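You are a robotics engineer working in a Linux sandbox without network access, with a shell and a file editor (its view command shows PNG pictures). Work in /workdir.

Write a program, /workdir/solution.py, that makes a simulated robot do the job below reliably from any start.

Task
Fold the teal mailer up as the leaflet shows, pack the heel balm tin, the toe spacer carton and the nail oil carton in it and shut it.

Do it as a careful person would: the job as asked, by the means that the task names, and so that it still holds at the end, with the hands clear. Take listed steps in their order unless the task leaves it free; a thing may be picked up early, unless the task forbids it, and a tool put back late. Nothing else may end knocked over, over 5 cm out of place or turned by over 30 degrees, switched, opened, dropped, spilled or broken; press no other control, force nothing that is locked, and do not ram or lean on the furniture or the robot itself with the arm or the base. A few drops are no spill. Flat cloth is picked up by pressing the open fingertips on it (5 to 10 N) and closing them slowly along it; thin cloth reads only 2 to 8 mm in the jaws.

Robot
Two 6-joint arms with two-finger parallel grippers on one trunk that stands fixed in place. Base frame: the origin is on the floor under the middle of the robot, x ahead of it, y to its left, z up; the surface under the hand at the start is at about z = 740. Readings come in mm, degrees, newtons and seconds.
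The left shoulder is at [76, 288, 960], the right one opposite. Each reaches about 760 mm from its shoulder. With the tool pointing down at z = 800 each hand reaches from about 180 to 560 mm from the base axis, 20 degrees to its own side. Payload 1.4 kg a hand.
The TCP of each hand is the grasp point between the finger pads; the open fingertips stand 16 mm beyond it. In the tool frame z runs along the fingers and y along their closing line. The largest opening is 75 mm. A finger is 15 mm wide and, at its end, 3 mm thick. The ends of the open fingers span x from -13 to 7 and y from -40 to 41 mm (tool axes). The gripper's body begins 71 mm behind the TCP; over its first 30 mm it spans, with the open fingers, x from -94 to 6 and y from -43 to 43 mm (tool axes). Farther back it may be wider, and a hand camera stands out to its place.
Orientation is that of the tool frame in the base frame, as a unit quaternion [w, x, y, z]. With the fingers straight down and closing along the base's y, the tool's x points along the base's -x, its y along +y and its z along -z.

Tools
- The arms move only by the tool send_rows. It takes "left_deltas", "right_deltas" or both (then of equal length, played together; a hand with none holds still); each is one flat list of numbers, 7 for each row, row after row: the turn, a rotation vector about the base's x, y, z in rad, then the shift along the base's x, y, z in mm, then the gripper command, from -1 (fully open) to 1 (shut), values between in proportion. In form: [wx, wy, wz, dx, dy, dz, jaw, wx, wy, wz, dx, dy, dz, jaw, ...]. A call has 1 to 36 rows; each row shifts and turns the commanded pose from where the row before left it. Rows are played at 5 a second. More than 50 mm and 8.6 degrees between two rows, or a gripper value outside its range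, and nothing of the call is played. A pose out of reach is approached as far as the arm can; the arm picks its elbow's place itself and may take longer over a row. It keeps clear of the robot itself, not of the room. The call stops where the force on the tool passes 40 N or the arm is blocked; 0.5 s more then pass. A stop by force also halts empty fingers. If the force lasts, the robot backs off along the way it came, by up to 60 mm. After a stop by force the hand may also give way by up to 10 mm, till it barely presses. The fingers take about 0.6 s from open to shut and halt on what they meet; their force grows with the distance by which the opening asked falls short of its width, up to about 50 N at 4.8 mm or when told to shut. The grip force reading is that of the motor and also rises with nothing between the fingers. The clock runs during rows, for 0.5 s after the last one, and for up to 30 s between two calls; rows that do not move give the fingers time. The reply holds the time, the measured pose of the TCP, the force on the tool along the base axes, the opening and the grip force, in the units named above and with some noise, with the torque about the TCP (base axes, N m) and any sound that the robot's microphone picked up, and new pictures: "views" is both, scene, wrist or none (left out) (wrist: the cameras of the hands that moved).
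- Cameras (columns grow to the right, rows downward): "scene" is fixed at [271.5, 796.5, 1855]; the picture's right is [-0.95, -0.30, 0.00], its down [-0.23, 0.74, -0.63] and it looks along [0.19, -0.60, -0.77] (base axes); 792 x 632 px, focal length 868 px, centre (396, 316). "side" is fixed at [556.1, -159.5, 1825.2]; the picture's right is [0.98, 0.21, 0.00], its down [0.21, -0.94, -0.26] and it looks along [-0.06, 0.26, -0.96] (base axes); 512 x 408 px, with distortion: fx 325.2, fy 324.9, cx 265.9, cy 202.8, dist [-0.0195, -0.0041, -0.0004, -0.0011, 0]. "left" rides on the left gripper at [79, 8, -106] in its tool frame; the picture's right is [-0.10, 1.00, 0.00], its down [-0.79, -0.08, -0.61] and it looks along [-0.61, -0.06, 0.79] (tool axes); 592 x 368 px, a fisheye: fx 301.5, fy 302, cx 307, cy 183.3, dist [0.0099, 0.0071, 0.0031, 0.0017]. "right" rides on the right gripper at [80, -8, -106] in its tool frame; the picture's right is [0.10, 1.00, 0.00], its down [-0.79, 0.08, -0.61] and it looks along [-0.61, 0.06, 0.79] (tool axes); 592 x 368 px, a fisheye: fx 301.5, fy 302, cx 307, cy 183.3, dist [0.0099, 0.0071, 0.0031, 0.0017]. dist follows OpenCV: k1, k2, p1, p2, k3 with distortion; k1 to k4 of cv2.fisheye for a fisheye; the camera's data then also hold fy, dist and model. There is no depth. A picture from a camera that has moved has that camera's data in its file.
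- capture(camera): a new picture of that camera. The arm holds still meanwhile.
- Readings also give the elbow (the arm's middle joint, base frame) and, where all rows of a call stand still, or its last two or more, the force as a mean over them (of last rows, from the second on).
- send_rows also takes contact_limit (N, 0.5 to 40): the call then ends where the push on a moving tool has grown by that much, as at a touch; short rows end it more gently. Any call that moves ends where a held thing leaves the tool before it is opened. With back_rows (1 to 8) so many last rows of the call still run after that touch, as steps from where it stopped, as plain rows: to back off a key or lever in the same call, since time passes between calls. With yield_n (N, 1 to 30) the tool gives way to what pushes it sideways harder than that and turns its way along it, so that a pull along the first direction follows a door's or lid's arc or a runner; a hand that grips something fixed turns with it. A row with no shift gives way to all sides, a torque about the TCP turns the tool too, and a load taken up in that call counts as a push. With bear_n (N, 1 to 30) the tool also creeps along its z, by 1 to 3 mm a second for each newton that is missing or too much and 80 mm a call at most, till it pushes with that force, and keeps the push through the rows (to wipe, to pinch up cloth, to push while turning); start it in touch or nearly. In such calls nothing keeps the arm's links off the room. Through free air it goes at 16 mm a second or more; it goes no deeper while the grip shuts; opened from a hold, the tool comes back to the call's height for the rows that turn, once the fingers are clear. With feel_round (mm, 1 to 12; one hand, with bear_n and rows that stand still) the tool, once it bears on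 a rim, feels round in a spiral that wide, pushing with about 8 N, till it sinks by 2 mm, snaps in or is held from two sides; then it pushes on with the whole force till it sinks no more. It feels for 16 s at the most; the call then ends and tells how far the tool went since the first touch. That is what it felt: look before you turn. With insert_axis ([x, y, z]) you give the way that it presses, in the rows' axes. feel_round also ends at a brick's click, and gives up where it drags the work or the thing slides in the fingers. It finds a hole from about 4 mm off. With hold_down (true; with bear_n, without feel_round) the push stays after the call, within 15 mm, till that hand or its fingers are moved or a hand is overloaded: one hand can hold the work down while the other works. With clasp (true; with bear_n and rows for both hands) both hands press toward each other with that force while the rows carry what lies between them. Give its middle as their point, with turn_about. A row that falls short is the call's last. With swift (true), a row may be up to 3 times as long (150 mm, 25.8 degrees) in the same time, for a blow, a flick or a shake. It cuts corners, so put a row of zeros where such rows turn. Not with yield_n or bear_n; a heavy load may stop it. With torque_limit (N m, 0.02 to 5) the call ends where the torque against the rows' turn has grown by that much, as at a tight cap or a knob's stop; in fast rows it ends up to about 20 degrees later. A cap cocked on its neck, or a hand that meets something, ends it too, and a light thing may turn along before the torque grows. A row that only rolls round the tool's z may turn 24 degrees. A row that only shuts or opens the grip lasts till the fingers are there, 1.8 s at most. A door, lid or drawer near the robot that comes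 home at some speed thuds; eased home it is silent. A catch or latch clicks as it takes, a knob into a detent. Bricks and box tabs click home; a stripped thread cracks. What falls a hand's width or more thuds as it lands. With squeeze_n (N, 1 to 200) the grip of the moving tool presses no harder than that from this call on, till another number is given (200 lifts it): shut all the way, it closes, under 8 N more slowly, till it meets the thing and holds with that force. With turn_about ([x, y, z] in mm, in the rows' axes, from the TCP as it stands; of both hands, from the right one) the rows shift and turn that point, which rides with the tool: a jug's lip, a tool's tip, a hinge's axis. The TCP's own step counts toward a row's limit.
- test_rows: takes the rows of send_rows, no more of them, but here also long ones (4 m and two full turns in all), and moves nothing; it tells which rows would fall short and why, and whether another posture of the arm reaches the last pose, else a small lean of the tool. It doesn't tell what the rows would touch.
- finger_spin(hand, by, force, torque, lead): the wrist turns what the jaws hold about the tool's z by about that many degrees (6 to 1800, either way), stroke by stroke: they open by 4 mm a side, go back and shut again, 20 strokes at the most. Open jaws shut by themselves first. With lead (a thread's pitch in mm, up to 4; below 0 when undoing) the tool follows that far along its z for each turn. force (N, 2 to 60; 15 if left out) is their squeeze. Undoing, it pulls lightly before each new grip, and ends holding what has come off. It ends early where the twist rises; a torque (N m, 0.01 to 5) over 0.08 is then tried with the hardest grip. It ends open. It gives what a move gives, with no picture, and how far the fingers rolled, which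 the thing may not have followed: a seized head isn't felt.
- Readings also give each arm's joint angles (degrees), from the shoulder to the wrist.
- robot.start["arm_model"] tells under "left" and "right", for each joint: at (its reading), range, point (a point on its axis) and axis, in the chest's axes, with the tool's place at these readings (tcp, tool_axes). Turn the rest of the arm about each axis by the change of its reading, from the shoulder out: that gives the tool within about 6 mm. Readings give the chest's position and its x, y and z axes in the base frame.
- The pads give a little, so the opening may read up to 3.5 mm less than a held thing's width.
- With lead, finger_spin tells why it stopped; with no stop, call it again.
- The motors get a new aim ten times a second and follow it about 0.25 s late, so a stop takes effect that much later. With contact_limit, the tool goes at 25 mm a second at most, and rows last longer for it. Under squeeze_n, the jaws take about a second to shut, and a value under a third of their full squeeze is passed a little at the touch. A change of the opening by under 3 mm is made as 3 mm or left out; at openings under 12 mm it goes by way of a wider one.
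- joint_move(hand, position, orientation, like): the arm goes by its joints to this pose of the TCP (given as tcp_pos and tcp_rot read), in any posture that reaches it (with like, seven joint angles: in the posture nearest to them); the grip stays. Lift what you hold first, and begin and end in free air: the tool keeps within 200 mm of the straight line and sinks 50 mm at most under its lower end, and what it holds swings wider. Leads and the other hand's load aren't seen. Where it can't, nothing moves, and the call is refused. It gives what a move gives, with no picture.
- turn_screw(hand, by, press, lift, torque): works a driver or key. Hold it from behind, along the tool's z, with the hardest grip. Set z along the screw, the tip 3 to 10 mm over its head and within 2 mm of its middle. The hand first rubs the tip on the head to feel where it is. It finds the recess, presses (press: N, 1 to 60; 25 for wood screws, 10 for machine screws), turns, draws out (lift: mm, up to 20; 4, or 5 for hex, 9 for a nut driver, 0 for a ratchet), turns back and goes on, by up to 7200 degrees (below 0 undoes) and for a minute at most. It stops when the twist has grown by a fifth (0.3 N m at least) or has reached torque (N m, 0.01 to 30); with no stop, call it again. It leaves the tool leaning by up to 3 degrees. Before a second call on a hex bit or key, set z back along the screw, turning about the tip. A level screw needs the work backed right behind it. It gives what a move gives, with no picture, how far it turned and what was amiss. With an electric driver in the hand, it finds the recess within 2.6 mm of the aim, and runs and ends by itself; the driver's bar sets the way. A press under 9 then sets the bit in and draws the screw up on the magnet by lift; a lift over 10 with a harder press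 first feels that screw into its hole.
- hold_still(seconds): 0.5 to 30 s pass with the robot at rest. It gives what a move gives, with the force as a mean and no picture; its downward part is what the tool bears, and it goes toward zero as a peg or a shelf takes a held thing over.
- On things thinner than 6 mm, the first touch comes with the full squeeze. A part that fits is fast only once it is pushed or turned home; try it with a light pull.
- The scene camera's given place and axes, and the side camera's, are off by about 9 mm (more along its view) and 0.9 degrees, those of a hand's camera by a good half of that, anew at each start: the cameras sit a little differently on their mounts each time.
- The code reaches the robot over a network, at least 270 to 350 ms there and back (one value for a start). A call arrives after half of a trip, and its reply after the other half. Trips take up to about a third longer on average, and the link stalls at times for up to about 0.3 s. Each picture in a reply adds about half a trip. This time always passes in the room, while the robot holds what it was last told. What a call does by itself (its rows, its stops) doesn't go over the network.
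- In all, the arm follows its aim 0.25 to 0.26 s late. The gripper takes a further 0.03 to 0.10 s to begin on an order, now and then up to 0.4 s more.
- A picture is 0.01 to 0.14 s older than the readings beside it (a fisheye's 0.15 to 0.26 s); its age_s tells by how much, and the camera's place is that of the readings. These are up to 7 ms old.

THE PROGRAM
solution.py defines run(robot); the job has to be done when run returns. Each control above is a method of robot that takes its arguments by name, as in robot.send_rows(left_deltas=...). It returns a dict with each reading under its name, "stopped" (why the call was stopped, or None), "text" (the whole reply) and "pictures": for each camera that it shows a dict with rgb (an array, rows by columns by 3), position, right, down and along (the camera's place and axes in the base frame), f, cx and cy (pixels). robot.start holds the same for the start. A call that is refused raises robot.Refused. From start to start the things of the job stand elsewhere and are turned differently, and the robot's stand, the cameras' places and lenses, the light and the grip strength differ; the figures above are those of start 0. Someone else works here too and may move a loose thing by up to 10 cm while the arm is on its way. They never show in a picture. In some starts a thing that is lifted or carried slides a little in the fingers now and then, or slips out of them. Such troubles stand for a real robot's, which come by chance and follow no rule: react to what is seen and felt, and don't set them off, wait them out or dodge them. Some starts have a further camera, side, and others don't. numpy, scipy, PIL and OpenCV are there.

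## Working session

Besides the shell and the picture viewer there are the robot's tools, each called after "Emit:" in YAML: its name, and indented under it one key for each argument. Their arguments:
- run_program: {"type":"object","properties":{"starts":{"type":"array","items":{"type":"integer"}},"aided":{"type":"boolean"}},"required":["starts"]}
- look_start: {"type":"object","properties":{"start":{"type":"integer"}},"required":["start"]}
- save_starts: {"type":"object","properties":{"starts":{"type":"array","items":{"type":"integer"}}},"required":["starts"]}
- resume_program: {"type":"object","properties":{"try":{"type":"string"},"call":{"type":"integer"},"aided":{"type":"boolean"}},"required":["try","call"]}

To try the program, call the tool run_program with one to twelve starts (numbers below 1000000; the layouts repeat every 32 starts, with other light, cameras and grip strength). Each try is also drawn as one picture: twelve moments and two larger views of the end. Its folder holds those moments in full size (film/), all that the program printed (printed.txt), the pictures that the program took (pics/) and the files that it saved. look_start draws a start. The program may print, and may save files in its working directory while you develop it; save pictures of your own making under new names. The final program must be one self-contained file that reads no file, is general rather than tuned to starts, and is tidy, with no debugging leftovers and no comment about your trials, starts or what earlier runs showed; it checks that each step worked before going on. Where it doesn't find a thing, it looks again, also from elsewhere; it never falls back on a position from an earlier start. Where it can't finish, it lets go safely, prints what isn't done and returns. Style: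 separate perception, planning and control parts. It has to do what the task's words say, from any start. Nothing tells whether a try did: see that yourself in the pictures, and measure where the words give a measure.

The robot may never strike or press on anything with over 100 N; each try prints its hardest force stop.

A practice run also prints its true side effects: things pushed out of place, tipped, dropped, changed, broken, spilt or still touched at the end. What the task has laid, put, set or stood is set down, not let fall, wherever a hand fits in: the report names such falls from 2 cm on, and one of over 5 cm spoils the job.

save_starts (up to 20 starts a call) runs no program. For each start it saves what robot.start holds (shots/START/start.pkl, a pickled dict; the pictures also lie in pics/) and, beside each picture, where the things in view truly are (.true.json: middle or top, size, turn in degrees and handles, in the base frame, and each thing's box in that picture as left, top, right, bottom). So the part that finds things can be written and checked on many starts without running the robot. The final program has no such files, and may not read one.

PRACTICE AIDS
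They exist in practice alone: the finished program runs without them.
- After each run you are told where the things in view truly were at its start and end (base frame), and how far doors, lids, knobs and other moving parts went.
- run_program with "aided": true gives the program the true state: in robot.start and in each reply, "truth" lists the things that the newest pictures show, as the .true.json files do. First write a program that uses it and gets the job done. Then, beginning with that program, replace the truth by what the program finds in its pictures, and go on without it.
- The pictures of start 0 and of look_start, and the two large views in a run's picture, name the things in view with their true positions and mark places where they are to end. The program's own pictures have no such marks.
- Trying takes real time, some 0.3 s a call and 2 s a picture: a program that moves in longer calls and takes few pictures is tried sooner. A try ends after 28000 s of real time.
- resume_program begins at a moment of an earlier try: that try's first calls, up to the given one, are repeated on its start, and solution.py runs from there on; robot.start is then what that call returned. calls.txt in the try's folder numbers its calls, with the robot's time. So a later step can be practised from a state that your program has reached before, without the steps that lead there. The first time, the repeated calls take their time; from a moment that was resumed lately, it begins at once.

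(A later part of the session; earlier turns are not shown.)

```bash
cd /workdir && cat src/55_moves.py
```

```text
# ======================================================================
# Planning: the moves
# ======================================================================

NO_FORCE = np.zeros(3)


def rest_after(angle):
    """Where a crease comes to rest after it was folded this far."""
    return max(0.56 * (angle - 7.), 0.)


def posture(lean_u, lean_v, camera):
    """Tool axes: the hand leans over the mailer by these angles, its camera toward an azimuth."""
    return rotation(vec(-lean_v, lean_u, 0.)) @ rz(camera + 180.) @ DOWN


def tip_corner(R, direction):
    """The point of the shut fingertips that leads in this direction."""
    d = direction @ R
    return vec(.5 + 6.5 * np.tanh(8. * d[0]), 3. * np.tanh(8. * d[1]), 16.)


class Fork:
    """The two fingers astride a panel's free edge, closing across its crease.

    The outer finger is the one beyond the edge.  `camera` (1 or -1) is the side
    of the hand's camera and `lean` the hand's lean along the crease, toward it.
    """

    def __init__(self, name, camera, lean, along):
        panel = PANELS[INDEX[name]]
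        self.name, self.azimuth, self.camera, self.lean = name, panel.inward, camera, lean
        self.inward = heading(panel.inward)
        self.crease = panel.crease + along * panel.axis + CARD / 2 * Z
        self.length = ((panel.crease - panel.corners) @ self.inward).max()

    def axes(self, tilt):
        """The hand leans outward, over the free edge, by tilt."""
        return (rz(self.azimuth) @ ry(-tilt) @ rx(-self.camera * self.lean)
                @ rz(180. + 90. * self.camera) @ DOWN)

    def outer(self, opening):
        return vec(.5 + 6.5 * np.tanh(self.lean / 5.), -self.camera * opening / 2, 16.)

    def inner(self, opening):
        return self.outer(-opening)

    def ray(self, angle):
        return sin(angle) * Z - cos(angle) * self.inward

    def on_panel(self, angle, radius):
        return self.crease + radius * self.ray(angle)


@tunable(u=(-30, 30, 150), v=(-60, 0, 60), lean=(-25, 0, 25), camera=(0, 180, 360))
def drag_blank(m, hand, u, v, lean, camera, route):
    """Slides the flat blank under the open fingertips."""
    spot, R = vec(u, v, CARD), rz(camera) @ ry(lean) @ rz(180.) @ DOWN
    m.reach(hand, Way(spot + 35 * Z, R, TIP, OPEN))
    m.look(hand)
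    m.move(hand, Way(spot + 6 * Z, step=12.), Way(spot, step=3.), Way(force=-8 * Z))
    m.move(hand, *(Way(spot, R, place=place, step=12.) for place in route), still=2)
    m.move(hand, Way(force=NO_FORCE), Way(spot + 35 * Z))


@tunable(lean=(-35, 3, 35), along=(-75, -50, 75))
def pry_up(m, hand, camera, lean, along):
    """Lifts the flat front wall: one finger pins the crease, the other pinches the edge and rises."""
    name, tilt = 'front', 38.
    fork = Fork(name, camera, lean, along)
    foot = fork.on_panel(0., -7.) + CARD / 2 * Z
    m.reach(hand, Way(foot + 35 * Z, fork.axes(3.), fork.inner(OPEN), OPEN, touch={name: ANYHOW}))
    m.look(hand)
    m.move(hand, Way(foot + 6 * Z, step=10.), Way(foot, step=2.), Way(force=-16 * Z), still=1)
    m.move(hand, Way(force=2 * fork.inward - 16 * Z, shut=True), still=5, squeeze=10.)
    m.check_grip(hand, fork.length - 8., OPEN - 2.)
    m.move(hand, Way(R=fork.axes(-10.), turn=2., folds={name: 12.}),
           Way(R=fork.axes(-tilt), turn=3., folds={name: tilt}))
    rest = rest_after(tilt + 2.)
    m.move(hand, Way(R=fork.axes(-rest), turn=5., folds={name: rest}), Way(force=-5 * Z, shut=False, rows=2),
           Way(foot + 5 * Z, force=NO_FORCE), Way(foot + 35 * Z))


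def take_hold(m, hand, fork, tilt, deepest):
    """Clamps a raised panel; gives the grip's distance from the crease and the angle that the panel had."""
    name = fork.name

    def layout():
        angle = m.box[name]
        slant = min(tilt, 90. - angle)
        return angle, slant, min(deepest, fork.length * sin(angle) / cos(slant))

    def outer_at(angle):
        return fork.on_panel(angle, fork.length) - depth * fork.ray(90. - slant) - CARD / 2 * fork.inward

    def spanned(angle):
        return CARD + min(depth * np.tan(np.radians(90. - slant - angle)), fork.length * cos(angle))

    start, slant, depth = layout()
    wide = min(spanned(start) + 26., OPEN)
    m.reach(hand, Way(outer_at(start) - 12 * fork.inward + (depth + 15.) * fork.ray(90. - slant),
                      fork.axes(slant), fork.outer(wide), wide, touch=dict.fromkeys(m.box.in_line(name), ANYHOW)))
    m.look(hand)
    start, slant, depth = layout()
    wide = min(spanned(start) + 26., OPEN)
    beside = outer_at(start) - 12 * fork.inward
    narrow = spanned(start) + 3.
    m.move(hand, Way(beside + (depth + 10.) * fork.ray(90. - slant), fork.axes(slant), fork.outer(wide), wide),
           Way(beside, step=10.), Way(outer_at(start), step=6.),
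           Way(point=fork.outer(narrow), opening=narrow, rows=3), Way(shut=True, force=-2 * Z),
           still=3, squeeze=HARDEST_GRIP)
    m.move(hand, *(Way(outer_at(a), point=fork.outer(spanned(a)), opening=spanned(a), folds={name: a},
                       force=-4 * Z, step=8.) for a in np.linspace(start, 90. - slant, 4)), still=1)
    m.check_grip(hand, 0.3, 9.)
    return fork.length - depth, start


def clamped(fork, radius, angle, **more):
    """The waypoint at which the clamped panel stands at this angle."""
    return Way(fork.on_panel(angle, radius), fork.axes(90. - angle), fork.outer(0.),
               folds={fork.name: angle}, **more)


def swing_to(m, fork, radius, angle, **more):
    start = m.box[fork.name]
    count = int(abs(angle - start) / 15.) + 1
    return [clamped(fork, radius, a, **more) for a in np.linspace(start, angle, count + 1)[1:]]


def let_go(m, hand, fork, radius, tilt, rest):
    rest = m.box.locked.get(fork.name, rest)
    angle = max(rest, 90. - tilt)
    m.move(hand, *swing_to(m, fork, radius, angle, force=-2 * Z))
    wide = min(24. + fork.length * sin(angle - rest), OPEN)
    spot = fork.on_panel(angle, radius) + 10 * fork.ray(angle + 90.)
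    m.move(hand, Way(spot + 8 * Z, point=fork.inner(wide), opening=wide, shut=False, force=NO_FORCE,
                     rows=4, folds={fork.name: rest}),
           Way(spot + (fork.length - radius + 20.) * fork.ray(angle), step=15.))


@tunable(lean=(-45, 10, 45), along=(-70, 0, 70), tilt=(5, 13, 35))
def hold(m, hand, camera, lean, along, tilt, route=()):
    """Takes the mailer by its front wall, slides it along a route of places and keeps hold of it."""
    fork = Fork('front', camera, lean, along)
    radius, rest = take_hold(m, hand, fork, tilt, 46. if m.box['front'] < 60. else 36.)
    m.grips[hand] = let_go, fork, radius, tilt, max(rest, rest_after(86.))
    m.move(hand, *swing_to(m, fork, radius, max(86., rest), force=-4 * Z))
    slide(m, hand, route)


@tunable()
def slide(m, hand, route):
    _, fork, radius, *_ = m.grips[hand]
    m.move(hand, *(clamped(fork, radius, m.box['front'], force=-3 * Z, place=place, step=18., turn=5.)
                   for place in route), Way(force=-6 * Z))


def stand_front_wall(m, hand):
    _, fork, radius, *_ = m.grips[hand]
    m.move(hand, clamped(fork, radius, 92.))


def release(m, hand):
    """Ends whatever hold the hand has on the mailer."""
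    if hand in m.grips:
        how, *arguments = m.grips.pop(hand)
        how(m, hand, *arguments)


@tunable(**hold.limits)
def carry(m, hand, **how):
    hold(m, hand, **how)
    release(m, hand)


@tunable(lean=(-30, 4, 30), along=(-50, 45, 50), tilt=(20, 20, 45))
def set_front_wall(m, hand, camera, lean, along, tilt, angle):
    """Folds the front wall so far over that it springs back to upright."""
    fork = Fork('front', camera, lean, along)
    radius, _ = take_hold(m, hand, fork, tilt, 34.)
    m.move(hand, *swing_to(m, fork, radius, angle, force=-5 * Z), still=2)
    let_go(m, hand, fork, radius, tilt, rest_after(angle))


def press_down(m, hand, u, v, R, force, height=CARD):
    """Pins the mailer to the table with the shut fingertips."""
    spot = vec(u, v, height)
    m.reach(hand, Way(spot + 15 * Z - 25 * R[:, 2], R, tip_corner(R, -Z), 0.))
    m.look(hand)
    m.move(hand, Way(spot + 6 * Z, step=12.), Way(spot, step=3.), Way(force=-force * Z))


def lift_off(m, hand, distance=40.):
    at, R = m.here(hand)
    m.move(hand, Way(force=NO_FORCE), Way(at + 10 * Z, step=10.), Way(at + 10 * Z - distance * R[:, 2]))


def fingertip_on(m, name, u, v, folds, R, force, **more):
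    """The waypoint at which the shut fingertips have pushed a panel to these angles."""
    spot, normal = m.box.folded(folds).on_panel(name, u, v)
    return Way(spot - CARD / 2 * normal, R, tip_corner(R, normal), force=force * normal, folds=folds, **more)


@tunable(u=(-15, -15, 30), v=(25, 35, 65), lean_u=(-45, -14, 0), lean_v=(-30, 12, 30), camera=(40, 94, 140))
def pin_for_lid(m, u, v, lean_u, lean_v, camera):
    """The right hand pins the base where the lid won't meet it."""
    press_down(m, 'right', u, v, posture(lean_u, lean_v, camera), 22.)
    m.grips['right'] = lift_off, 90.
    m.imagine({'back': 103., 'lid': 3.})


@tunable(lean=(-25, 0, 45), azimuth=(180, 185, 200))
def lift_lid(m, lean, azimuth, push=8., angle=55.):
    """The outer finger's pad bears on the far edge of a wing and takes it up by friction."""
    fork = Fork('back', -1, lean, 0.)
    fork.azimuth = azimuth
    inward, edge, wide, tilt = heading(azimuth), vec(230., 110., 0.), 45., 8.
    m.reach('left', Way(edge - 14 * inward + 30 * Z, fork.axes(tilt), fork.outer(wide), wide, touch={'left wing': ANYHOW}))
    m.look('left')

    def lifted(wall, push, lift):
        folds = {'back': wall, 'lid': min(.7 * wall, 4. * lift)}
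        spot, normal = m.box.folded(folds).on_panel('left wing', *edge[:2])
        toward = unit(vec(HALF_DEPTH, 65., 0.) - spot)
        return Way(spot, fork.axes(tilt - .5 * (wall + folds['lid'])), force=push * toward + lift * normal,
                   folds=folds, step=12.)

    m.move('left', Way(edge - 14 * inward + 8 * Z, step=10.), Way(edge - 14 * inward + Z, force=-4 * Z, step=2.),
           Way(edge + Z, force=4 * inward - 3 * Z, rows=4), Way(force=push * inward - 2 * Z, rows=2))
    m.move('left', *(lifted(wall, push, 1.8) for wall in (3., 9., 18., 30., 42., angle)),
           lifted(.7 * angle, push, .8), lifted(rest_after(angle - 15.), 0., 0.))
    at, R = m.here('left')
    m.move('left', Way(at - 15 * inward - 40 * R[:, 2]))


def behind_lid(m, lean, along, wall, u, moment):
    """The waypoint at which the left fingertips, behind the lid at u, hold the back wall at this angle."""
    R = Fork('back', -1, lean, 0.).axes(np.clip(132. - wall, 10., 52.))
    folds = {'back': wall, 'lid': moment / 30. * (u - 124.7) / (u - HALF_DEPTH)}
    return fingertip_on(m, 'lid', u, along, folds, R, moment / (u - HALF_DEPTH), step=18.)


def get_behind_lid(m, lean, along, u):
    first = behind_lid(m, lean, along, m.box['back'], u, 0.)
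    m.reach('left', Way(first.at + 55 * X - 18 * Z, first.R, first.point, 0., touch=dict.fromkeys(('tuck', 'lid', 'back'), ANYHOW)))
    m.look('left')
    m.move('left', Way(behind_lid(m, lean, along, m.box['back'], u, 0.).at - 22 * Z))


def leave_lid(m, lean, along, rest):
    last = behind_lid(m, lean, along, rest, 255. if rest < 65. else 170., 0.)
    m.move('left', last, Way(last.at + 45 * X - 5 * Z))


@tunable(lean=(-25, 16, 25), along=(10, 50, 60))
def raise_back_wall(m, lean, along):
    """With the base pinned, sweeps the lid over as far as the pinning hand allows."""
    get_behind_lid(m, lean, along, 280.)
    path = [(m.box['back'] + 15., 278.), (56., 270.), (72., 240.), (85., 205.), (95., 180.), (104., 165.)]
    m.move('left', *(behind_lid(m, lean, along, wall, u, 330.) for wall, u in path))
    m.move('left', behind_lid(m, lean, along, 90., 190., 200.), behind_lid(m, lean, along, 70., 230., 100.))
    leave_lid(m, lean, along, rest_after(92.))


@tunable(lean=(-25, 10, 25), along=(15, 51, 65), stop_lean_u=(-60, -48, -35), stop_lean_v=(-25, 12, 25),
         stop_camera=(40, 76, 140))
def set_back_wall(m, lean, along, stop_lean_u, stop_lean_v, stop_camera, angle):
    """Folds the back wall so far over that it springs back to upright; the right hand stops the mailer."""
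    R = posture(stop_lean_u, stop_lean_v, stop_camera)

    def stop():
        return m.box.on_panel('front', -HALF_DEPTH - 22., along)[0] - CARD / 2 * X

    m.reach('right', Way(stop() - 20 * X + 20 * Z, R, tip_corner(R, X), 0., touch={'front': ANYHOW}))
    m.look('right')
    m.move('right', Way(stop() - 10 * X), Way(stop(), step=5.), Way(force=X))
    get_behind_lid(m, lean, along, 255.)
    path = [(m.box['back'] + 9., 245., 60.), (72., 185., 120.), (82., 152., 180.), (95., 140., 250.),
            (115., 136., 330.), (137., 130., 380.)]
    m.move('left', *(behind_lid(m, lean, along, *row) for row in path))
    m.move('right', Way(stop() - 60 * X + 15 * Z, force=NO_FORCE))
    m.park('right')
    m.move('left', behind_lid(m, lean, along, angle, 126., 500.))
    m.push_home('left', m.box.on_panel('back', 126., along)[1], 12.)
    m.move('left', *(behind_lid(m, lean, along, wall, 135., moment) for wall, moment in ((135., 250.), (105., 100.))))
    leave_lid(m, lean, along, rest_after(angle - 12.))


def sweep_limits(first, last):
    """Limits for the first and the last posture of a sweep (two leans and the camera's azimuth)."""
    ranges = {'u': (-55, 50), 'v': (-40, 65), 'camera': (60, 300)}
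    return {f'{end}_{name}': (low, usual, high) for end, posture in (('first', first), ('last', last))
            for (name, (low, high)), usual in zip(ranges.items(), posture)}


def sweep(m, side, name, spots, moment, angle, postures, giving=0., brace=0.):
    """Folds a flap about an upright crease with the shut fingertips, from one posture to another."""
    hand, start = FLANK[side], m.box[name]
    first, last = (vec(*(postures[f'{end}_{part}'] for part in ('u', 'v', 'camera'))) for end in ('first', 'last'))
    radius = abs(spots[0][1] - PANELS[INDEX[name]].crease[1])
    parent = PANELS[INDEX[name]].parent
    upright = m.box[parent]

    def pushing(a, share=1.):
        done = np.clip(a / angle, 0., 1.)
        u, v, camera = first + done * (last - first)
        spot = spots[0] + done * (spots[1] - spots[0])
        folds = {name: a, parent: min(upright + share * giving * (cos(a) + .6), 92.)}
        return fingertip_on(m, name, *spot, folds, posture(u, side * v, side * camera),
                            share * moment / radius, step=8.)

    clear = pushing(start - 22., 0.)
    m.reach(hand, Way(clear.at - 45 * clear.R[:, 2], clear.R, clear.point, 0., touch={name: FROM_OUTSIDE}))
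    m.look(hand)
    start, upright = m.box[name], m.box[parent]
    m.move(hand, Way(pushing(start - 22., 0.).at, step=15.), pushing(start, 0.),
           *(pushing(a) for a in np.linspace(start, angle, 9)[1:]), still=1, brace=brace)
    rest = rest_after(angle)
    clear = pushing(rest - 20., 0.)
    m.move(hand, pushing(angle - 25., .6), pushing(angle - 50., .3), pushing(rest, 0.), Way(clear.at, clear.R, clear.point),
           Way(clear.at - 45 * clear.R[:, 2]), brace=brace)


@tunable(**sweep_limits((-9, 50, 95), (-1, 44, 128)))
def fold_front_ear(m, side, angle, **postures):
    spot = vec(-98., side * 145.)
    sweep(m, side, FLANK[side] + ' front ear', (spot, spot), 90., angle, postures)


@tunable(**sweep_limits((7, 56, 181), (-25, 26, 266)))
def fold_back_ear(m, side, angle, **postures):
    spots = vec(86., side * 147.), vec(98., side * 145.)
    sweep(m, side, FLANK[side] + ' back ear', spots, 90., angle, postures, giving=7.)


def tip_up(m, hand, side, angle):
    """The holding hand rolls the mailer about the lower edge of its own side."""
    at, R = m.here(hand)
    pivot, turn = -side * HALF_WIDTH * Y, rx(side * angle)
    m.move(hand, Way(pivot + turn @ (at - pivot), turn @ R, force=-6 * Z * (angle < 0.), turn=3.))


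def side_panels(side):
    return [f'{FLANK[side]} {part}' for part in ('outer', 'top', 'inner', 'front ear', 'back ear')]


def on_side_wall(m, side, lean, along, wall, roll, radius, tilt, opening, force):
    """The waypoint at which the inner finger holds a side wall at an angle, rolled over by another."""
    outer, top, inner, *_ = side_panels(side)
    fork, folds = Fork(outer, -side, lean, 0.), {outer: wall, top: roll / 2, inner: roll / 2}
    spot, normal = m.box.folded(folds).on_panel(inner, along, side * (173.1 + radius))
    return Way(spot - CARD / 2 * normal, fork.axes(tilt), fork.inner(opening + 6. * (roll < 90.)), opening,
               force=force * normal, folds=folds, step=14.)


@tunable(lean=(-10, 29, 45), along=(-35, -8, 35))
def raise_side_wall(m, side, lean, along):
    """While the other hand tips the mailer, the fingers get under a side wall and swing it up."""
    def pushing(wall, roll, radius, tilt, force):
        return on_side_wall(m, side, lean, along, wall, roll, radius, tilt, 0., force)

    hand, under = FLANK[side], vec(along, side * 212., 12.)
    first = pushing(0., 0., 40., 52., 0.)
    m.reach(hand, Way(under + vec(0., side * 50., 35.), first.R, first.point, 0.,
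                      touch=dict.fromkeys(side_panels(side), ANYHOW)))
    m.look(hand)
    tip_up(m, OTHER[hand], side, 11.)
    m.move(hand, Way(under + side * 35 * Y, folds={hand + ' outer': 20.}), Way(under))
    m.move(hand, pushing(28., 5., 42., 52., 1.5))
    tip_up(m, OTHER[hand], side, -11.)
    last = pushing(rest_after(90.), 0., 42., 52., 0.)
    m.move(hand, pushing(45., 8., 42., 52., 1.7), pushing(65., 8., 38., 48., 1.8), pushing(90., 10., 30., 42., 2.5),
           pushing(65., 4., 38., 48., .8), last, Way(last.at + side * 45 * Y))


@tunable(lean=(0, 34, 45), along=(-25, -8, 25), first_lean=(-10, 29, 45))
def roll_side_wall(m, side, lean, along, first_lean):
    """Rolls a raised side wall over the ears and pinches it until its tabs are in their slots."""
    hand = FLANK[side]
    outer, top, inner, *_ = side_panels(side)
    fork, rolled = Fork(outer, -side, lean, 0.), m.box[top] + m.box[inner]

    def pushing(wall, roll, *more):
        share = min((wall + roll) / 150., 1.)
        return on_side_wall(m, side, first_lean + share * (lean - first_lean), along, wall, max(roll, rolled), *more)

    def outside():
        return pushing(m.box[outer], 0., 42., 52., 0., 0.)

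    first = outside()
    m.reach(hand, Way(first.at + vec(0., side * 40., rolled / 3), first.R, first.point, 0.,
                      touch=dict.fromkeys(side_panels(side), ANYHOW)))
    m.look(hand)
    m.move(hand, outside(), pushing(max(65., m.box[outer]), 8., 38., 48., 0., 1.), pushing(88., 10., 42., 35., 0., 2.))
    m.move(hand, pushing(92., 45., 47., 25., 60., 4.), pushing(92., 70., 47., 18., 70., 4.),
           pushing(91., 95., 47., 12., 64., 4.))

    def pinching(roll, tilt):
        way = pushing(90., roll, 47., tilt, 0., 0.)
        way.opening = (HALF_WIDTH + CARD / 2 - side * way.at[1]) / cos(tilt) + 2.
        way.point, way.force = fork.inner(way.opening), 4. * cos(roll - 90.) * -Z - Z
        return way

    m.move(hand, pinching(115., 10.), pinching(135., 6.), pinching(155., 3.))
    astride = Way(vec(along, side * 99.8, 13.), fork.axes(0.), fork.inner(0.), 9., force=-2 * Z,
                  folds={top: 90., inner: 90.}, shut=True, rows=3)
    m.move(hand, Way(vec(along, side * 84., 13.), point=fork.inner(23.), opening=23.))
    m.move(hand, astride, still=4, squeeze=HARDEST_GRIP)
    for squeeze in m.until_clicks(2, (11., 14., 9., 16.)):
        m.move(hand, Way(force=NO_FORCE), Way(opening=20., shut=False, rows=2),
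               Way(astride.at + 22 * Z), still=1)
        m.move(hand, Way(opening=9., shut=True), still=6, squeeze=squeeze)
        m.move(hand, Way(astride.at + 10 * Z, force=-(4. + squeeze) * Z), still=3)
    m.move(hand, Way(force=-6 * Z), still=2, squeeze=HARDEST_GRIP)
    m.box.lock({'front': 90., **dict(zip(side_panels(side), (90., 82., 98., 90., 90.)))})
    m.grips[hand] = open_and_leave,


def open_and_leave(m, hand, opening=28., distance=75.):
    m.move(hand, Way(force=NO_FORCE), Way(opening=opening, shut=False, rows=3))
    at, R = m.here(hand)
    m.move(hand, Way(at - distance * R[:, 2]))


@tunable(lean_u=(0, 12, 45), lean_v=(10, 62, 65), camera=(60, 179, 300))
def stand_back_wall(m, side, lean_u, lean_v, camera):
    """Nudges the back wall on until its ears rest on the base."""
    hand, R = FLANK[side], posture(lean_u, side * lean_v, side * camera)

    def pushing(angle, force):
        return fingertip_on(m, 'back', 108., side * 88., {'back': angle}, R, force, step=8.)

    clear = pushing(m.box['back'], 0.)
    m.reach(hand, Way(clear.at + 18 * X - 40 * R[:, 2], R, clear.point, 0.,
                      touch=dict.fromkeys(('back', 'lid', hand + ' wing'), FROM_OUTSIDE)))
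    m.look(hand)
    m.move(hand, Way(pushing(m.box['back'], 0.).at + 18 * X), pushing(m.box['back'], 0.), pushing(92., 3.), still=1)
    m.move(hand, Way(pushing(90., 0.).at + 18 * X, force=NO_FORCE), Way(clear.at + 18 * X - 40 * R[:, 2]))
```

```bash
cd /workdir && cat src/52_places.py src/56_moves2.py
```

```text
# ======================================================================
# Planning: where on the table the mailer is worked on
# ======================================================================

class Station:
    """A place at which some folds come easy, how much each of x, y and yaw matters, and
    the spots (panel, u, v) around the mailer that the fingers need there."""

    def __init__(self, ideal, scale, elbow_room=()):
        self.ideal, self.scale, self.elbow_room = vec(*ideal), vec(*scale), elbow_room

    def awkwardness(self, places):
        off = places - self.ideal
        return np.linalg.norm(np.c_[off[:, :2], wrap(off[:, 2])] / self.scale, axis=1)


FOR_END_WALLS = Station((420, 120, 100), (40, 60, 6), [('base', -150, v) for v in (-50, 0, 50)])
FOR_SIDE_WALLS = Station((380, 70, 0), (30, 60, 6), [('right inner', u, -265) for u in (-25, 10)])
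FOR_THE_LID = Station((400, 85, 3), (18, 35, 7))


class Floorplan:
    """The part of the table, from its near edge to a far limit, on which the mailer may be slid."""

    ROOM = 15.

    def __init__(self, near, far):
        self.near, self.far = near, far

    def leeway(self, m, places, spots=()):
        """The room that the mailer, folded as it is, would have at each place."""
        R, p = panel_frames(m.box.angles)
        rim = apply(R[EDGE_PANEL[::3]], EDGE_POINT[::3]) + p[EDGE_PANEL[::3]]
        rim = np.vstack([rim] + [m.box.on_panel(*spot)[0] for spot in spots])
        points = rim @ transposed(rz(places[:, 2])) + (places * (X + Y) + TABLE_Z * Z)[:, None]
        rooms = [block.gap(points) for block in m.blocks] + [self.far - points[..., 0], points[..., 0] - 130.]
        return np.minimum(np.min(rooms, (0, 2)), places[:, 0] - self.near - 35.)

    def cost(self, m, station, places):
        overhang = (self.near - places[:, 0] + HALF_DEPTH * np.abs(cos(places[:, 2]))
                    + HALF_WIDTH * np.abs(sin(places[:, 2])))
        crowding = self.ROOM - self.leeway(m, places, station.elbow_room)
        return station.awkwardness(places) + np.maximum(overhang - 5., 0.) / 10. + np.maximum(crowding / 5., 0.) ** 2

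    def better_place(self, m, station, gain):
        """The best place for a station, or None if the mailer stands about as well already."""
        grid = itertools.product(np.arange(-20., 121., 10.), np.arange(-60., 261., 20.), np.arange(-1.5, 1.6, .5))
        places = station.ideal + np.array(list(grid)) * (1., 1., station.scale[2])
        costs = self.cost(m, station, places)
        if self.cost(m, station, m.box.place[None])[0] < costs.min() + gain:
            return None
        return places[np.argmin(costs)]

    def route(self, m, goal):
        """Places by which the mailer slides to a goal clear of everything else."""
        start = m.box.place
        change = vec(*(goal - start)[:2], wrap(goal[2] - start[2]))
        share = np.linspace(0., 1., 17)[1:, None]
        wanted = np.minimum(self.leeway(m, start[None]) + 60. * share[:, 0] - 5., self.ROOM)
        rated = []
        for bulge in itertools.product((0, -25, 25, -50, 50), range(0, 201, 25), (0, -.1, .1, -.2, .2)):
            places = start + share * change + 4. * share * (1. - share) * bulge * vec(1., 1., change[2])
            lack = np.maximum(wanted - self.leeway(m, places), 0.).sum()
            rated.append((20. * lack + np.abs(bulge) @ (1., 1., 200.), places[1::2]))
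        return min(rated, key=lambda entry: entry[0])[1]




def leaning(azimuth, lean, tilt):
    """Tool axes with the camera toward an azimuth; the hand leans that way, and tilts across it."""
    return rz(azimuth) @ rx(tilt) @ ry(lean) @ rz(180.) @ DOWN


class Load:
    """An item between the right hand's fingers; `flip` is the camera's azimuth in the item's frame."""

    def __init__(self, item, flip, lean, tilt):
        self.item, self.flip, self.lean, self.tilt = item, flip, lean, tilt
        self.width = 2 * item.half[1]

    def way(self, spot, azimuth, more_lean=0., more_tilt=0., **more):
        """The waypoint at which the lowest corner of the fingertips is level with a spot between them."""
        lean, tilt = self.lean + more_lean, self.tilt + more_tilt
        return Way(spot + .5 * self.width * abs(sin(tilt)) * Z, leaning(azimuth, lean, tilt),
                   vec(7. * np.tanh(self.lean / 5.), 0., 16.), **more)

    def check(self, m):
        m.check_grip('right', self.width - 6., self.width + 5.)


def pick_up(m, load, skew):
    item = load.item

    def gripping(height, **more):
        return load.way(height * Z, load.flip + skew, frame=item.place, **more)

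    m.reach('right', gripping(item.top + 45., opening=min(load.width + 30., OPEN)))
    m.look_at(item)
    m.blocks = [block for block in m.blocks if block is not item]
    m.move('right', gripping(item.top + 12.), gripping(item.bottom + 2., step=6.), Way(force=-3 * Z), still=1)
    m.move('right', Way(opening=load.width + 12., rows=2), Way(opening=load.width, shut=True), still=6,
           squeeze=item.squeeze)
    load.check(m)
    m.load = load
    m.move('right', Way(force=NO_FORCE), gripping(item.bottom + 20., step=8.), gripping(item.top + 45.))


def set_down(m, spot, rise, *axes, frame=None):
    load = m.load

    def over(height, **more):
        return load.way(spot + height * Z, *axes, frame=frame, **more)

    m.reach('right', over(rise, shut=True))
    m.look('right')
    load.check(m)
    m.move('right', over(rise - 10.), over(25., step=15.), over(2., step=6.), Way(force=-3 * Z), still=1)
    m.load = None
    m.move('right', Way(force=-Z, opening=load.width + 8., shut=False, rows=3), over(25., force=NO_FORCE, step=8.),
           over(rise))


@tunable(u=(-12, -4, 10), shift=(-3, 0, 3), swing=(-12, 0, 12), more_lean=(-12, -4, 12), more_tilt=(-15, 0, 15))
def put_in(m, v, facing, u, shift, swing, more_lean, more_tilt):
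    """Sets the load down on the mailer's base, with the camera toward the azimuth `facing`."""
    set_down(m, vec(u, v + shift, CARD), 95., facing + swing, more_lean, more_tilt)


@tunable(lean=(-15, 38, 45), tilt=(-9, 0, 9), skew=(-8, 0, 8), **put_in.limits)
def pack(m, item, flip, lean, tilt, skew, **placing):
    pick_up(m, Load(item, flip, lean, tilt), skew)
    put_in(m, **placing)


def clamping(m, name, spot, approach, camera, folds, **more):
    """The waypoint with a finger on each face of a panel, both pointing to an azimuth of the flat blank."""
    R, p = (part[INDEX[name]] for part in panel_frames(m.box.folded(folds).angles))
    y, z = camera * R[:, 2], R @ heading(approach)
    return Way(R @ vec(*spot, 0.) + p, np.c_[np.cross(y, z), y, z], TIP, folds=folds, **more)


def hold_tuck(m, side, camera, lean, along):
    """Clamps the upright tuck; gives the function for the waypoints that move it."""
    def holding(folds, **more):
        return clamping(m, 'tuck', (274., side * along), 180. + side * lean, side * camera, folds, **more)

    hand, grip = FLANK[side], holding({})
    m.reach(hand, Way(grip.at - 62 * grip.R[:, 2], grip.R, TIP, 50., touch={'tuck': ANYHOW, 'lid': ANYHOW}))
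    m.look(hand)
    grip = holding({})
    m.move(hand, Way(grip.at - 50 * grip.R[:, 2], grip.R), Way(grip.at, step=12.), Way(opening=4., rows=4),
           Way(shut=True), still=2, squeeze=HARDEST_GRIP)
    m.check_grip(hand, .3, 9.)
    m.move(hand, holding({'lid': 0., 'tuck': 0.}, force=-6 * Z))
    return holding


@tunable(lean=(0, 50, 65), along=(25, 52, 68), **sweep_limits((1, 40, 200), (-53, 0, 252)))
def fold_wing(m, side, camera, lean, along, angle, **postures):
    """One hand holds the lid by its tuck, the other folds a wing so far over that it stays square."""
    hold_tuck(m, -side, camera, lean, along)
    spot = vec(196., side * 133.)
    sweep(m, side, FLANK[side] + ' wing', (spot, spot), 170., angle, postures, brace=.5)
    m.park(FLANK[side])
    open_and_leave(m, FLANK[-side], 40., 62.)
    m.park(FLANK[-side])


@tunable(lean=(-20, 50, 60), along=(-30, -17, 50), lid=(-22, -22, -8))
def fold_tuck(m, side, camera, lean, along, lid, angle):
    """Turns the clamped tuck over while bearing down on the mailer through the lid."""
    hand, holding = FLANK[side], hold_tuck(m, side, camera, lean, along)
    m.move(hand, *(holding({'tuck': a, 'lid': lid * min(a / 30., 1.)}, force=-10 * Z)
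                   for a in np.linspace(0., angle, 9)), still=2)
    rest = rest_after(angle)
    m.move(hand, *(holding({'tuck': a, 'lid': lid * (a - rest) / (angle - rest)}, force=-8 * Z)
                   for a in np.linspace(angle, rest, 5)[1:]))
    open_and_leave(m, hand, 40., 62.)


def crease_moment(angle, rest):
    """What it takes, in N mm, to hold the lid's or the tuck's crease at an angle."""
    return 25. + 3.9 * (angle - max(rest, rest_after(angle)))


@tunable(lean=(-15, 22, 35), along=(-45, 22, 45), first_tilt=(5, 40, 40), stop_u=(-10, 13, 25), stop_v=(0, 48, 50),
         stop_camera=(40, 159, 200))
def shut_lid(m, side, camera, lean, along, first_tilt, stop_u, stop_v, stop_camera):
    """One finger leads the tuck into the mailer, which the other hand stops; the second presses the lid home."""
    hand, other = FLANK[side], FLANK[-side]
    fork, wide, rest = Fork('front', camera, lean, 0.), 34., m.box['tuck']

    def leading(lid, tuck, tilt, share=1.):
        folds = {'lid': lid, 'tuck': tuck}
        box = m.box.folded(folds)
        spot, normal = box.on_panel('tuck', 276., along)
        arms = [spot - box.on_panel('lid', u, along)[0] for u in (124.7, 244.)]
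        fx, fz = np.linalg.solve([(arm[2], -arm[0]) for arm in arms],
                                 [-crease_moment(lid, 0.), -crease_moment(tuck, rest)])
        return Way(spot - CARD / 2 * normal, fork.axes(tilt), fork.outer(wide), wide, folds=folds,
                   force=share * vec(fx, 0., fz), step=10.)

    def pressing(lid, tuck, tilt, opening, force):
        folds = {'lid': lid, 'tuck': tuck}
        spot, normal = m.box.folded(folds).on_panel('lid', 224., along)
        return Way(spot - CARD / 2 * normal, fork.axes(tilt), fork.inner(opening), opening, folds=folds,
                   force=force * normal, step=6.)

    first = leading(m.box['lid'], rest, first_tilt, 0.)
    m.reach(hand, Way(first.at + 35 * Z, first.R, first.point, wide, touch={'tuck': ANYHOW, 'lid': ANYHOW}))
    m.look(hand)
    lid, rest = m.box['lid'], m.box['tuck']
    m.move(hand, leading(lid, rest, first_tilt, 0.), leading(lid + 8., rest + 12., first_tilt),
           leading(25., rest + 20., (first_tilt + 40.) / 2), leading(46., rest + 26., 40.))
    R = posture(stop_u, -side * stop_v, -side * stop_camera)

    def stop():
        return m.box.on_panel('back', 110., along)[0] + CARD / 2 * X

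    m.reach(other, Way(stop() + 25 * X + 30 * Z, R, tip_corner(R, -X), 0., touch={'back': FROM_OUTSIDE}))
    m.look(other)
    m.move(other, Way(stop() + 20 * X), Way(stop() + 2 * X, step=6.))
    m.move(hand, leading(53., 102., 50.), leading(57., 118., 56.), brace=1.)
    m.move(hand, leading(64., 120., 57.), leading(70., 114., 55.), brace=1.)
    m.move(hand, pressing(74., 104., 35., wide, 3.), pressing(80., 98., 20., 45., 4.), brace=1.)
    m.move(other, Way(stop() + 25 * X + 30 * Z))
    m.move(hand, pressing(90., 90., 12., 48., 5.), Way(force=-14 * Z), still=3)
    lift_off(m, hand)
```

```bash
cd /workdir && cat src/60_control.py src/70_job.py src/90_main.py
```

```text
# ======================================================================
# Control: the real arms
# ======================================================================

JOINT_FRICTION = vec(.3, .65, .45, .3, .4, .4)           # degrees of lag
FLEX = 0.25                                              # mm per N that the readings don't show
HARDEST_GRIP = 200.


class Hands(Mover):
    """Moves the soft arms along waypoints, making up for friction, load and offsets."""

    def __init__(self, robot, sight):
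        super().__init__(Mailer(FOR_SIDE_WALLS.ideal), {}, [])
        self.robot, self.sight, self.reading = robot, sight, robot.start
        self.commanded, self.aim, self.lag, self.trim, self.squeezing = {}, {}, {}, {}, {}
        self.clicks, self.touched, self.pictures = 0, False, []
        for hand in SIDE:
            self.start_afresh(hand)

    def first_look(self):
        self.pictures = [Picture(camera, self.reading['pictures'][camera], self.reading) for camera in MOUNT]
        for picture in self.pictures[1:]:
            self.sight.calibrate_mount(picture)
        self.sight.update(self.pictures, self.box, True)
        self.restate()

    def read_pose(self, hand):
        return tool_pose(self.reading, hand)

    def read_joints(self, hand):
        return inverse(hand, *self.read_pose(hand))[0]

    def start_afresh(self, hand):
        """Takes the measured pose for the commanded one."""
        self.commanded[hand] = self.read_pose(hand)
        self.aim[hand] = self.read_joints(hand)
        self.lag[hand], self.trim[hand] = np.zeros(6), np.zeros(6)
        self.stance[hand] = free_way(hand, self.aim[hand] + self.sight.offsets[hand],
                                     self.reading[hand + '_width'])

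    def restate(self):
        """Brings the stances in line with what is now known of the joints' offsets."""
        for hand, way in self.stance.items():
            *_, p, way.R = forward(hand, self.aim[hand] + self.sight.offsets[hand])
            way.at = p + way.R @ way.point

    def command_for(self, hand, q, jaw, push=0.):
        """The pose and grip to command for the arm to get to the true joint angles q."""
        aim = q - self.sight.offsets[hand]
        self.lag[hand] = np.clip(self.lag[hand] + 3. * (aim - self.aim[hand]),
                                 -JOINT_FRICTION, JOINT_FRICTION)
        self.aim[hand] = aim
        asked = np.clip(aim + self.lag[hand] + self.trim[hand] + push, JOINT_LOW + .3, JOINT_HIGH - .3)
        return *forward(hand, asked)[4:], jaw

    def rows_through(self, commands):
        """Rows for each hand's list of commands, and the number of the command that each row serves."""
        rows, numbers, last = {hand: [] for hand in commands}, [], dict(self.commanded)
        for number, poses in enumerate(zip(*commands.values())):
            steps = {}
            for hand, (p, R, jaw) in zip(commands, poses):
                steps[hand] = turn_of(R @ last[hand][1].T), p - last[hand][0], jaw
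                last[hand] = p, R
            count = 1 + int(max(max(np.linalg.norm(swing) / 8.4, np.linalg.norm(shift) / 48.)
                                for swing, shift, _ in steps.values()))
            numbers += [number] * count
            for hand, (swing, shift, jaw) in steps.items():
                rows[hand] += [[*np.radians(swing / count), *(shift / count), jaw]] * count
        return rows, numbers

    def send(self, commands, **options):
        """Plays commands.  Card that slides out of the fingers is no reason to break off."""
        (rows, numbers), first, slips = self.rows_through(commands), 0, 0
        self.squeezing.update({hand: poses[-1][2] == 1. for hand, poses in commands.items()})
        while first < len(numbers):
            deltas = {hand + '_deltas': np.ravel(rows[hand][first:first + 36]).tolist() for hand in rows}
            self.reading = self.robot.send_rows(**deltas, views='none', **options)
            text, stopped = self.reading['text'], self.reading['stopped']
            self.clicks += text.count('click')
            if stopped and 'left the tool' in text and not self.load and slips < 4:
                row = min(first + int(re.search(r'row (\d+)', text).group(1)), len(numbers))
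                commands = {hand: rest[numbers[row - 1]:] for hand, rest in commands.items()}
                count = numbers[-1] + 1 - numbers[row - 1]
                for hand in SIDE:
                    commands.setdefault(hand, [(*self.commanded[hand], self.jaw(hand))] * count)
                    self.commanded[hand] = self.read_pose(hand)
                (rows, numbers), first, slips = self.rows_through(commands), 0, slips + 1
            elif stopped or any(float(mm) > 12. for mm in re.findall(r'short by ([\d.]+) mm', text)):
                for hand in SIDE if stopped else commands:
                    self.start_afresh(hand)
                raise Trouble(f"the {' and '.join(commands)} arm was stopped: {stopped or 'out of reach'}")
            else:
                first += 36
        self.commanded.update({hand: done[-1][:2] for hand, done in commands.items()})

    def move(self, hand, *ways, still=0, squeeze=None, brace=0.):
        """With brace, the other hand meets that share of the level push as it comes."""
        commands, forces, self.touched = {hand: []}, [], True
        for way in ways:
            track, _ = self.advance(hand, way)
            postures, _ = inverse(hand, track.p, track.R)
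            pushes = wind_up(hand, postures, track.point, track.force)
            commands[hand] += [self.command_for(hand, q, self.jaw(hand, opening), push)
                               for q, push, opening in zip(postures, pushes, track.opening)]
            forces += list(track.force)
        if brace:
            other = OTHER[hand]
            way, q = self.stance[other], self.aim[other] + self.sight.offsets[other]
            pushes = wind_up(other, q[None], way.point[None], way.force - brace * np.array(forces) * (X + Y))
            commands[other] = [self.command_for(other, q, self.jaw(other), push) for push in pushes]
        self.send({h: c + c[-1:] * still for h, c in commands.items()},
                  **({'squeeze_n': squeeze} if squeeze else {}))

    def jaw(self, hand, opening=None):
        way = self.stance[hand]
        opening = way.opening if opening is None else opening
        return 1. if way.shut else float(np.clip(1. - 2. * opening / OPEN, -1., 1.))

    def travel(self, hand, goal):
        """Goes through free air to a full waypoint."""
        q_to, _ = inverse(hand, goal.tcp(), goal.R)
        route = free_route(self, hand, self.aim[hand] + self.sight.offsets[hand], q_to,
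                           max(goal.opening, self.stance[hand].opening), 45. * bool(self.load))
        self.stance[hand] = goal
        commands = []
        for a, b in zip(route, route[1:]):
            fine = a + np.linspace(0., 1., 9)[:, None] * (b - a)
            *_, p, R = forward(hand, fine)
            count = max(8. * np.linalg.norm(np.diff(p, axis=0), axis=1).max() / 42.,
                        8. * max(np.linalg.norm(turn_of(m)) for m in R[1:] @ transposed(R[:-1])) / 7.6)
            for share in np.arange(1., int(count) + 2.) / (int(count) + 1.):
                commands.append(self.command_for(hand, a + share * (b - a), self.jaw(hand)))
        self.send({hand: commands + commands[-1:] * 2})
        if np.abs(self.aim[hand] - self.read_joints(hand)).max() > 1.5:
            self.send({hand: commands[-1:] * 3})
        error = np.clip(self.aim[hand] - self.read_joints(hand), -1.5, 1.5)
        self.trim[hand] += error - np.clip(error, -.3, .3)

    def reach(self, hand, way):
        self.travel(hand, way.following(free_way(hand, PARK, self.stance[hand].opening), self.box.place))

    def is_at(self, hand, q):
        return np.abs(self.aim[hand] + self.sight.offsets[hand] - q).max() < 6.

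    def park(self, hand, q=PARK):
        goal = free_way(hand, q, self.stance[hand].opening)
        goal.shut = self.stance[hand].shut
        if not self.is_at(hand, q):
            self.travel(hand, goal)

    def withdraw(self, hand):
        """Stops pushing, lets go of the mailer and backs away; an item stays in the fingers."""
        if self.is_at(hand, PARK):
            return
        width, was_shut = self.reading[hand + '_width'], self.squeezing.get(hand)
        self.grips.pop(hand, None)
        self.start_afresh(hand)
        if hand == 'right' and self.load and abs(width - self.load.width) < 7.:
            self.stance[hand].shut = True
        elif was_shut:
            self.load = self.load if hand == 'left' else None
            self.move(hand, Way(opening=min(width + 24., OPEN), rows=4))
        at, R = self.here(hand)
        self.move(hand, Way(at + 20 * Z - 50 * R[:, 2], step=15.))

    def shortfall(self, hand):
        """From where the hand's tool point truly is to where it is to be."""
        way = self.stance[hand]
        *_, p, R = forward(hand, self.read_joints(hand) + self.sight.offsets[hand])
        return way.at - (p + R @ way.point - FLEX * way.force)

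    def push_home(self, hand, direction, most=14.):
        """Pushes harder until the tool point has got as far as it is to go in this direction."""
        turn, _ = frame_of(self.box.place)
        for _ in range(4):
            missing = self.shortfall(hand) @ turn @ direction
            force = self.stance[hand].force @ turn
            if missing < 1. or force @ direction >= most:
                break
            self.move(hand, Way(force=force + direction * min(0.25 * missing, 3.)), still=1)

    def until_clicks(self, count, attempts):
        """Hands out the attempts until so many clicks have been heard since the last time."""
        for attempt in attempts:
            if self.clicks >= count:
                break
            yield attempt
        heard, self.clicks = self.clicks, 0
        if heard < count:
            raise Trouble('the tabs do not click home')

    def check_grip(self, hand, low, high):
        width = self.reading[hand + '_width']
        if not low <= width <= high:
            raise Trouble(f'the {hand} fingers stand {width:.0f} mm apart, not {low:.0f} to {high:.0f}')

    def imagine(self, folds):
        pass

    def photograph(self, *cameras):
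        return [Picture(camera, self.robot.capture(camera=camera)['pictures'][camera], self.reading)
                for camera in cameras]

    def observe(self, *hands):
        """Takes new pictures and finds the mailer in them; tells whether they show it."""
        self.pictures = self.photograph('scene', *hands)
        seen = self.sight.update(self.pictures, self.box, self.touched)
        self.touched = not seen
        self.restate()
        return seen

    def look(self, hand):
        """The last look before a hand touches the mailer."""
        expected = self.box.place
        if not self.observe(hand):
            raise Trouble('the mailer is not seen')
        check_unmoved('mailer', expected, self.box.place)

    def look_at(self, item):
        """The last look before the right hand takes an item."""
        pictures, expected = self.photograph('right'), item.place
        self.sight.prepare(pictures)
        self.restate()
        place, agreement = find_thing(pictures, self.sight.mean, item, [expected], 10., 6. * (not item.round))
        if agreement < .2:
            raise Trouble(f'the {item.name} is not where it was')
        item.place = place
        check_unmoved(item.name, expected, place)


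def check_unmoved(name, expected, found):
    if np.linalg.norm((found - expected)[:2]) > 25. or abs(wrap(found[2] - expected[2])) > 10.:
        raise Trouble(f'the {name} has moved')


# ======================================================================
# The job: which step is due, and whether it has worked
# ======================================================================

LOOKOUTS = [vec(swing, *arm, 90, 0) for arm in ((5, 90, 82), (25, 65, 70)) for swing in (10, 45, -20)]
UPRIGHT, SQUARE_WING, BENT_TUCK = 72., 79., 46.


def sweep_postures(*values):
    return dict(zip(fold_front_ear.limits, values))


class Job:
    def __init__(self, hands):
        self.m, self.box = hands, hands.box
        self.toe = Item('toe spacer carton', 'orange', (38, 21), 17., 8.)
        self.nail = Item('nail oil carton', 'purple', (42, 15), 18., 8.)
        self.tin = Item('heel balm tin', 'green', (25, 25), 17., 10.)
        self.items, self.board = (self.toe, self.nail, self.tin), Item('board', 'wood', (120, 65), 8.)
        self.floorplan, self.count = None, collections.Counter()

    def steps(self):
        """The leaflet's steps: name, the test whether it is done, and what brings it nearer."""
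        def folded(name, angle):
            return lambda: self.box[name] > angle

        yield 'find the things', lambda: self.floorplan is not None, self.survey
        yield 'fold up the front wall', folded('front', UPRIGHT), self.front_wall
        yield 'fold up the back wall', folded('back', UPRIGHT), self.back_wall
        for side in (1, -1):
            yield f'fold in the {FLANK[side]} ears', partial(self.ears_in, side), partial(self.side_wall, side)
        for side in (-1, 1):
            yield f'lock the {FLANK[side]} side wall', partial(self.locked, side), partial(self.side_wall, side)
        for item in self.items:
            yield f'pack the {item.name}', partial(self.packed, item), partial(self.pack, item)
        for side in (1, -1):
            yield f'bend the {FLANK[side]} wing', folded(FLANK[side] + ' wing', SQUARE_WING), partial(self.wing, side)
        yield 'bend the tuck', folded('tuck', BENT_TUCK), self.tuck
        yield 'shut the lid', self.is_shut, self.lid

    def work(self):
        """Goes through the steps in their order; gives the names of those that are not done."""
        steps = list(self.steps())
        for number, (name, done, advance) in enumerate(steps):
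            for _ in range(12):
                if done():
                    break
                try:
                    advance()
                    self.stand_back()
                except Trouble as trouble:
                    print(f'{name}: {trouble}')
                    self.recover()
            if not done():
                self.recover()
                return [step[0] for step in steps[number:]]
        return []

    def stand_back(self):
        """Parks the free hands and looks at the mailer, if need be also from elsewhere."""
        free = [hand for hand in SIDE if hand not in self.m.grips]
        for q in [PARK] + LOOKOUTS[:1]:
            for hand in free:
                self.m.park(hand, q)
            if self.m.observe(*SIDE):
                return
        raise Trouble('the mailer is not seen')

    def recover(self):
        """Takes both hands off the mailer."""
        for _ in range(3):
            try:
                for hand in SIDE:
                    self.m.withdraw(hand)
                return self.stand_back()
            except Trouble as trouble:
                print(f'letting go: {trouble}')

    def attempt(self, move, options, least):
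        """Makes a move in the best way near one of the options, if that leaves enough room."""
        choice, room = tune(self.m, move, options)
        if room >= least:
            move(self.m, **choice)
        return room >= least

    def perform(self, move, *options, **fixed):
        if not self.attempt(move, [{**option, **fixed} for option in options or [{}]], -25.):
            raise Trouble('there is no room to ' + move.__name__.replace('_', ' '))

    def harder(self, name, first, step, last):
        """A value that grows each time the same fold has to be made again."""
        self.count[name] += 1
        return min(first + step * (self.count[name] - 1), last)

    # Finding things

    def survey(self):
        m = self.m
        self.stand_back()
        for item in self.items:
            self.locate(item)
        self.board.place, _ = find_thing(m.pictures, m.sight.mean, self.board, [item.place for item in self.items], 25.)
        m.blocks = [self.board, *self.items]
        near, _ = table_edge(m.pictures, m.sight.mean, self.box.place[0] - 50.)
        self.floorplan = Floorplan(near, max(np.vstack(self.box.outlines())[:, 0].max() + 25., 700.))

    def spot(self, item):
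        """Searches the latest pictures for an item; tells whether they show it."""
        pictures, state = self.m.pictures, self.m.sight.mean
        seeds = [(*spot, 0.) for spot in strongest_spots(pictures, state, item.colour, item.top, 32, 3)]
        place, agreement = find_thing(pictures, state, item, seeds, 12.)
        if agreement < .2:
            return False
        on_board = self.floorplan is None or self.board.gap(frame_of(place)[1]) == 0.
        item.place, item.top = place, item.height + self.board.top * on_board
        return True

    def locate(self, item):
        for q in LOOKOUTS:
            if self.spot(item):
                return
            self.m.park('right', q)
            self.m.observe('right')
        raise Trouble(f'the {item.name} is not seen')

    # Moving and holding the mailer

    def bring(self, station, gain=1.2):
        """Slides the mailer toward the best place for a station; tells whether that was needed."""
        goal = self.floorplan.better_place(self.m, station, gain + .3 * self.count[station])
        if goal is None:
            return False
        self.count[station] += 1
        route = self.floorplan.route(self.m, goal)
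        for hand, (how, *_) in list(self.m.grips.items()):
            if how is let_go and self.attempt(slide, [dict(hand=hand, route=route)], 0.):
                return True
            self.free(hand)
        for count, least in ((8, 4.), (6, 4.), (4, 4.), (3, -10.)):
            options = [dict(hand=hand, camera=camera, along=along, route=route[:count])
                       for along in (0, -55, 55) for camera in (1, -1) for hand in SIDE]
            if self.attempt(carry, options, least):
                return True
        raise Trouble('no hand can slide the mailer')

    def free(self, *hands):
        for hand in hands:
            release(self.m, hand)
            self.m.park(hand)

    # The folds

    def front_wall(self):
        if self.box['front'] < 11.:
            options = [dict(hand=hand, camera=camera, along=along)
                       for hand in SIDE for camera in (1, -1) for along in (-50, 50)]
            if not self.attempt(pry_up, options, 4.):
                self.drag()
        elif not self.bring(FOR_END_WALLS):
            self.perform(set_front_wall, hand='left', camera=1, angle=self.harder('front', 150., 5., 160.))

    def drag(self):
        _, y, yaw = self.box.place
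        goal = self.floorplan.better_place(self.m, Station((405, np.clip(y, 60, 260), yaw), (20, 80, 10)), -1.)
        self.perform(drag_blank, *(dict(hand=hand, camera=camera) for camera in (180, 90, 270) for hand in SIDE),
                     route=self.floorplan.route(self.m, goal))

    def back_wall(self):
        pinned, raised = 'right' in self.m.grips, self.box['back'] > 36.
        if not pinned and self.bring(FOR_END_WALLS, 2.):
            return
        if raised:
            self.free('right')
            return self.perform(set_back_wall, angle=self.harder('back', 160., 4., 168.))
        if not pinned:
            self.perform(pin_for_lid)
        if self.box['back'] + .6 * self.box['lid'] < 10.:
            self.perform(lift_lid, push=self.harder('lift', 8., 1., 11.))
        else:
            self.perform(raise_back_wall)

    def open_ears(self, side):
        return [end for end in ('front', 'back') if self.box[f'{FLANK[side]} {end} ear'] < UPRIGHT]

    def ears_in(self, side):
        return not self.open_ears(side)

    def locked(self, side):
        return FLANK[side] + ' outer' in self.box.locked

    def side_wall(self, side):
        hand, holder = FLANK[side], FLANK[-side]
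        self.free(hand)
        if (side < 0 or holder not in self.m.grips) and self.bring(FOR_SIDE_WALLS):
            return
        if holder not in self.m.grips:
            self.perform(hold, hand=holder, camera=-side, lean=30., along=-side * 63., tilt=11.)
        if self.box[hand + ' outer'] > 25.:
            return self.perform(roll_side_wall, side=side)
        ears = self.open_ears(side)
        for end in ears:
            self.perform({'front': fold_front_ear, 'back': fold_back_ear}[end], side=side,
                         angle=self.harder((end, side), 159., 5., 169.))
        if not ears:
            if not self.box.locked:
                self.perform(stand_back_wall, side=side)
                stand_front_wall(self.m, holder)
            self.perform(raise_side_wall, side=side)

    def packed(self, item):
        return Block(self.box.place, (HALF_DEPTH - 10., HALF_WIDTH - 10.), WALL).gap(frame_of(item.place)[1]) == 0.

    def pack(self, item):
        self.free(*SIDE)
        if self.bring(FOR_THE_LID):
            return
        self.locate(item)
        v = {self.toe: 4., self.nail: 55., self.tin: -48.}[item]
        if item.round:
            options = [dict(flip=flip, facing=facing, lean=lean) for flip in range(0, 360, 30)
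                       for facing, lean in ((-90, 20), (-90, 0), (180, 38))]
        else:
            options = [dict(flip=flip, facing=180) for flip in (0, 180)]
        self.perform(pack, *options, item=item, v=v)
        self.stand_back()
        self.locate(item)
        self.m.blocks.append(item)

    def wing(self, side):
        if not self.bring(FOR_THE_LID):
            postures = sweep_postures(*{1: (3, 33, 220, -53, -15, 249), -1: (-1, 46, 144, -53, 27, 257)}[side])
            self.perform(fold_wing, postures, side=side, camera=-side, angle=self.harder(('wing', side), 169., 3., 175.))

    def tuck(self):
        if not self.bring(FOR_THE_LID):
            self.perform(fold_tuck, side=-1, camera=-1, angle=self.harder('tuck', 115., 6., 127.))

    def lid(self):
        self.perform(shut_lid, side=-1, camera=-1)

    def is_shut(self):
        return self.box['lid'] > 84. and self.box['tuck'] > 80.


def run(robot):
    hands = Hands(robot, Sight())
    hands.first_look()
    undone = Job(hands).work()
    print('Not done: ' + ', '.join(undone) if undone else 'The mailer is packed and shut.')
```

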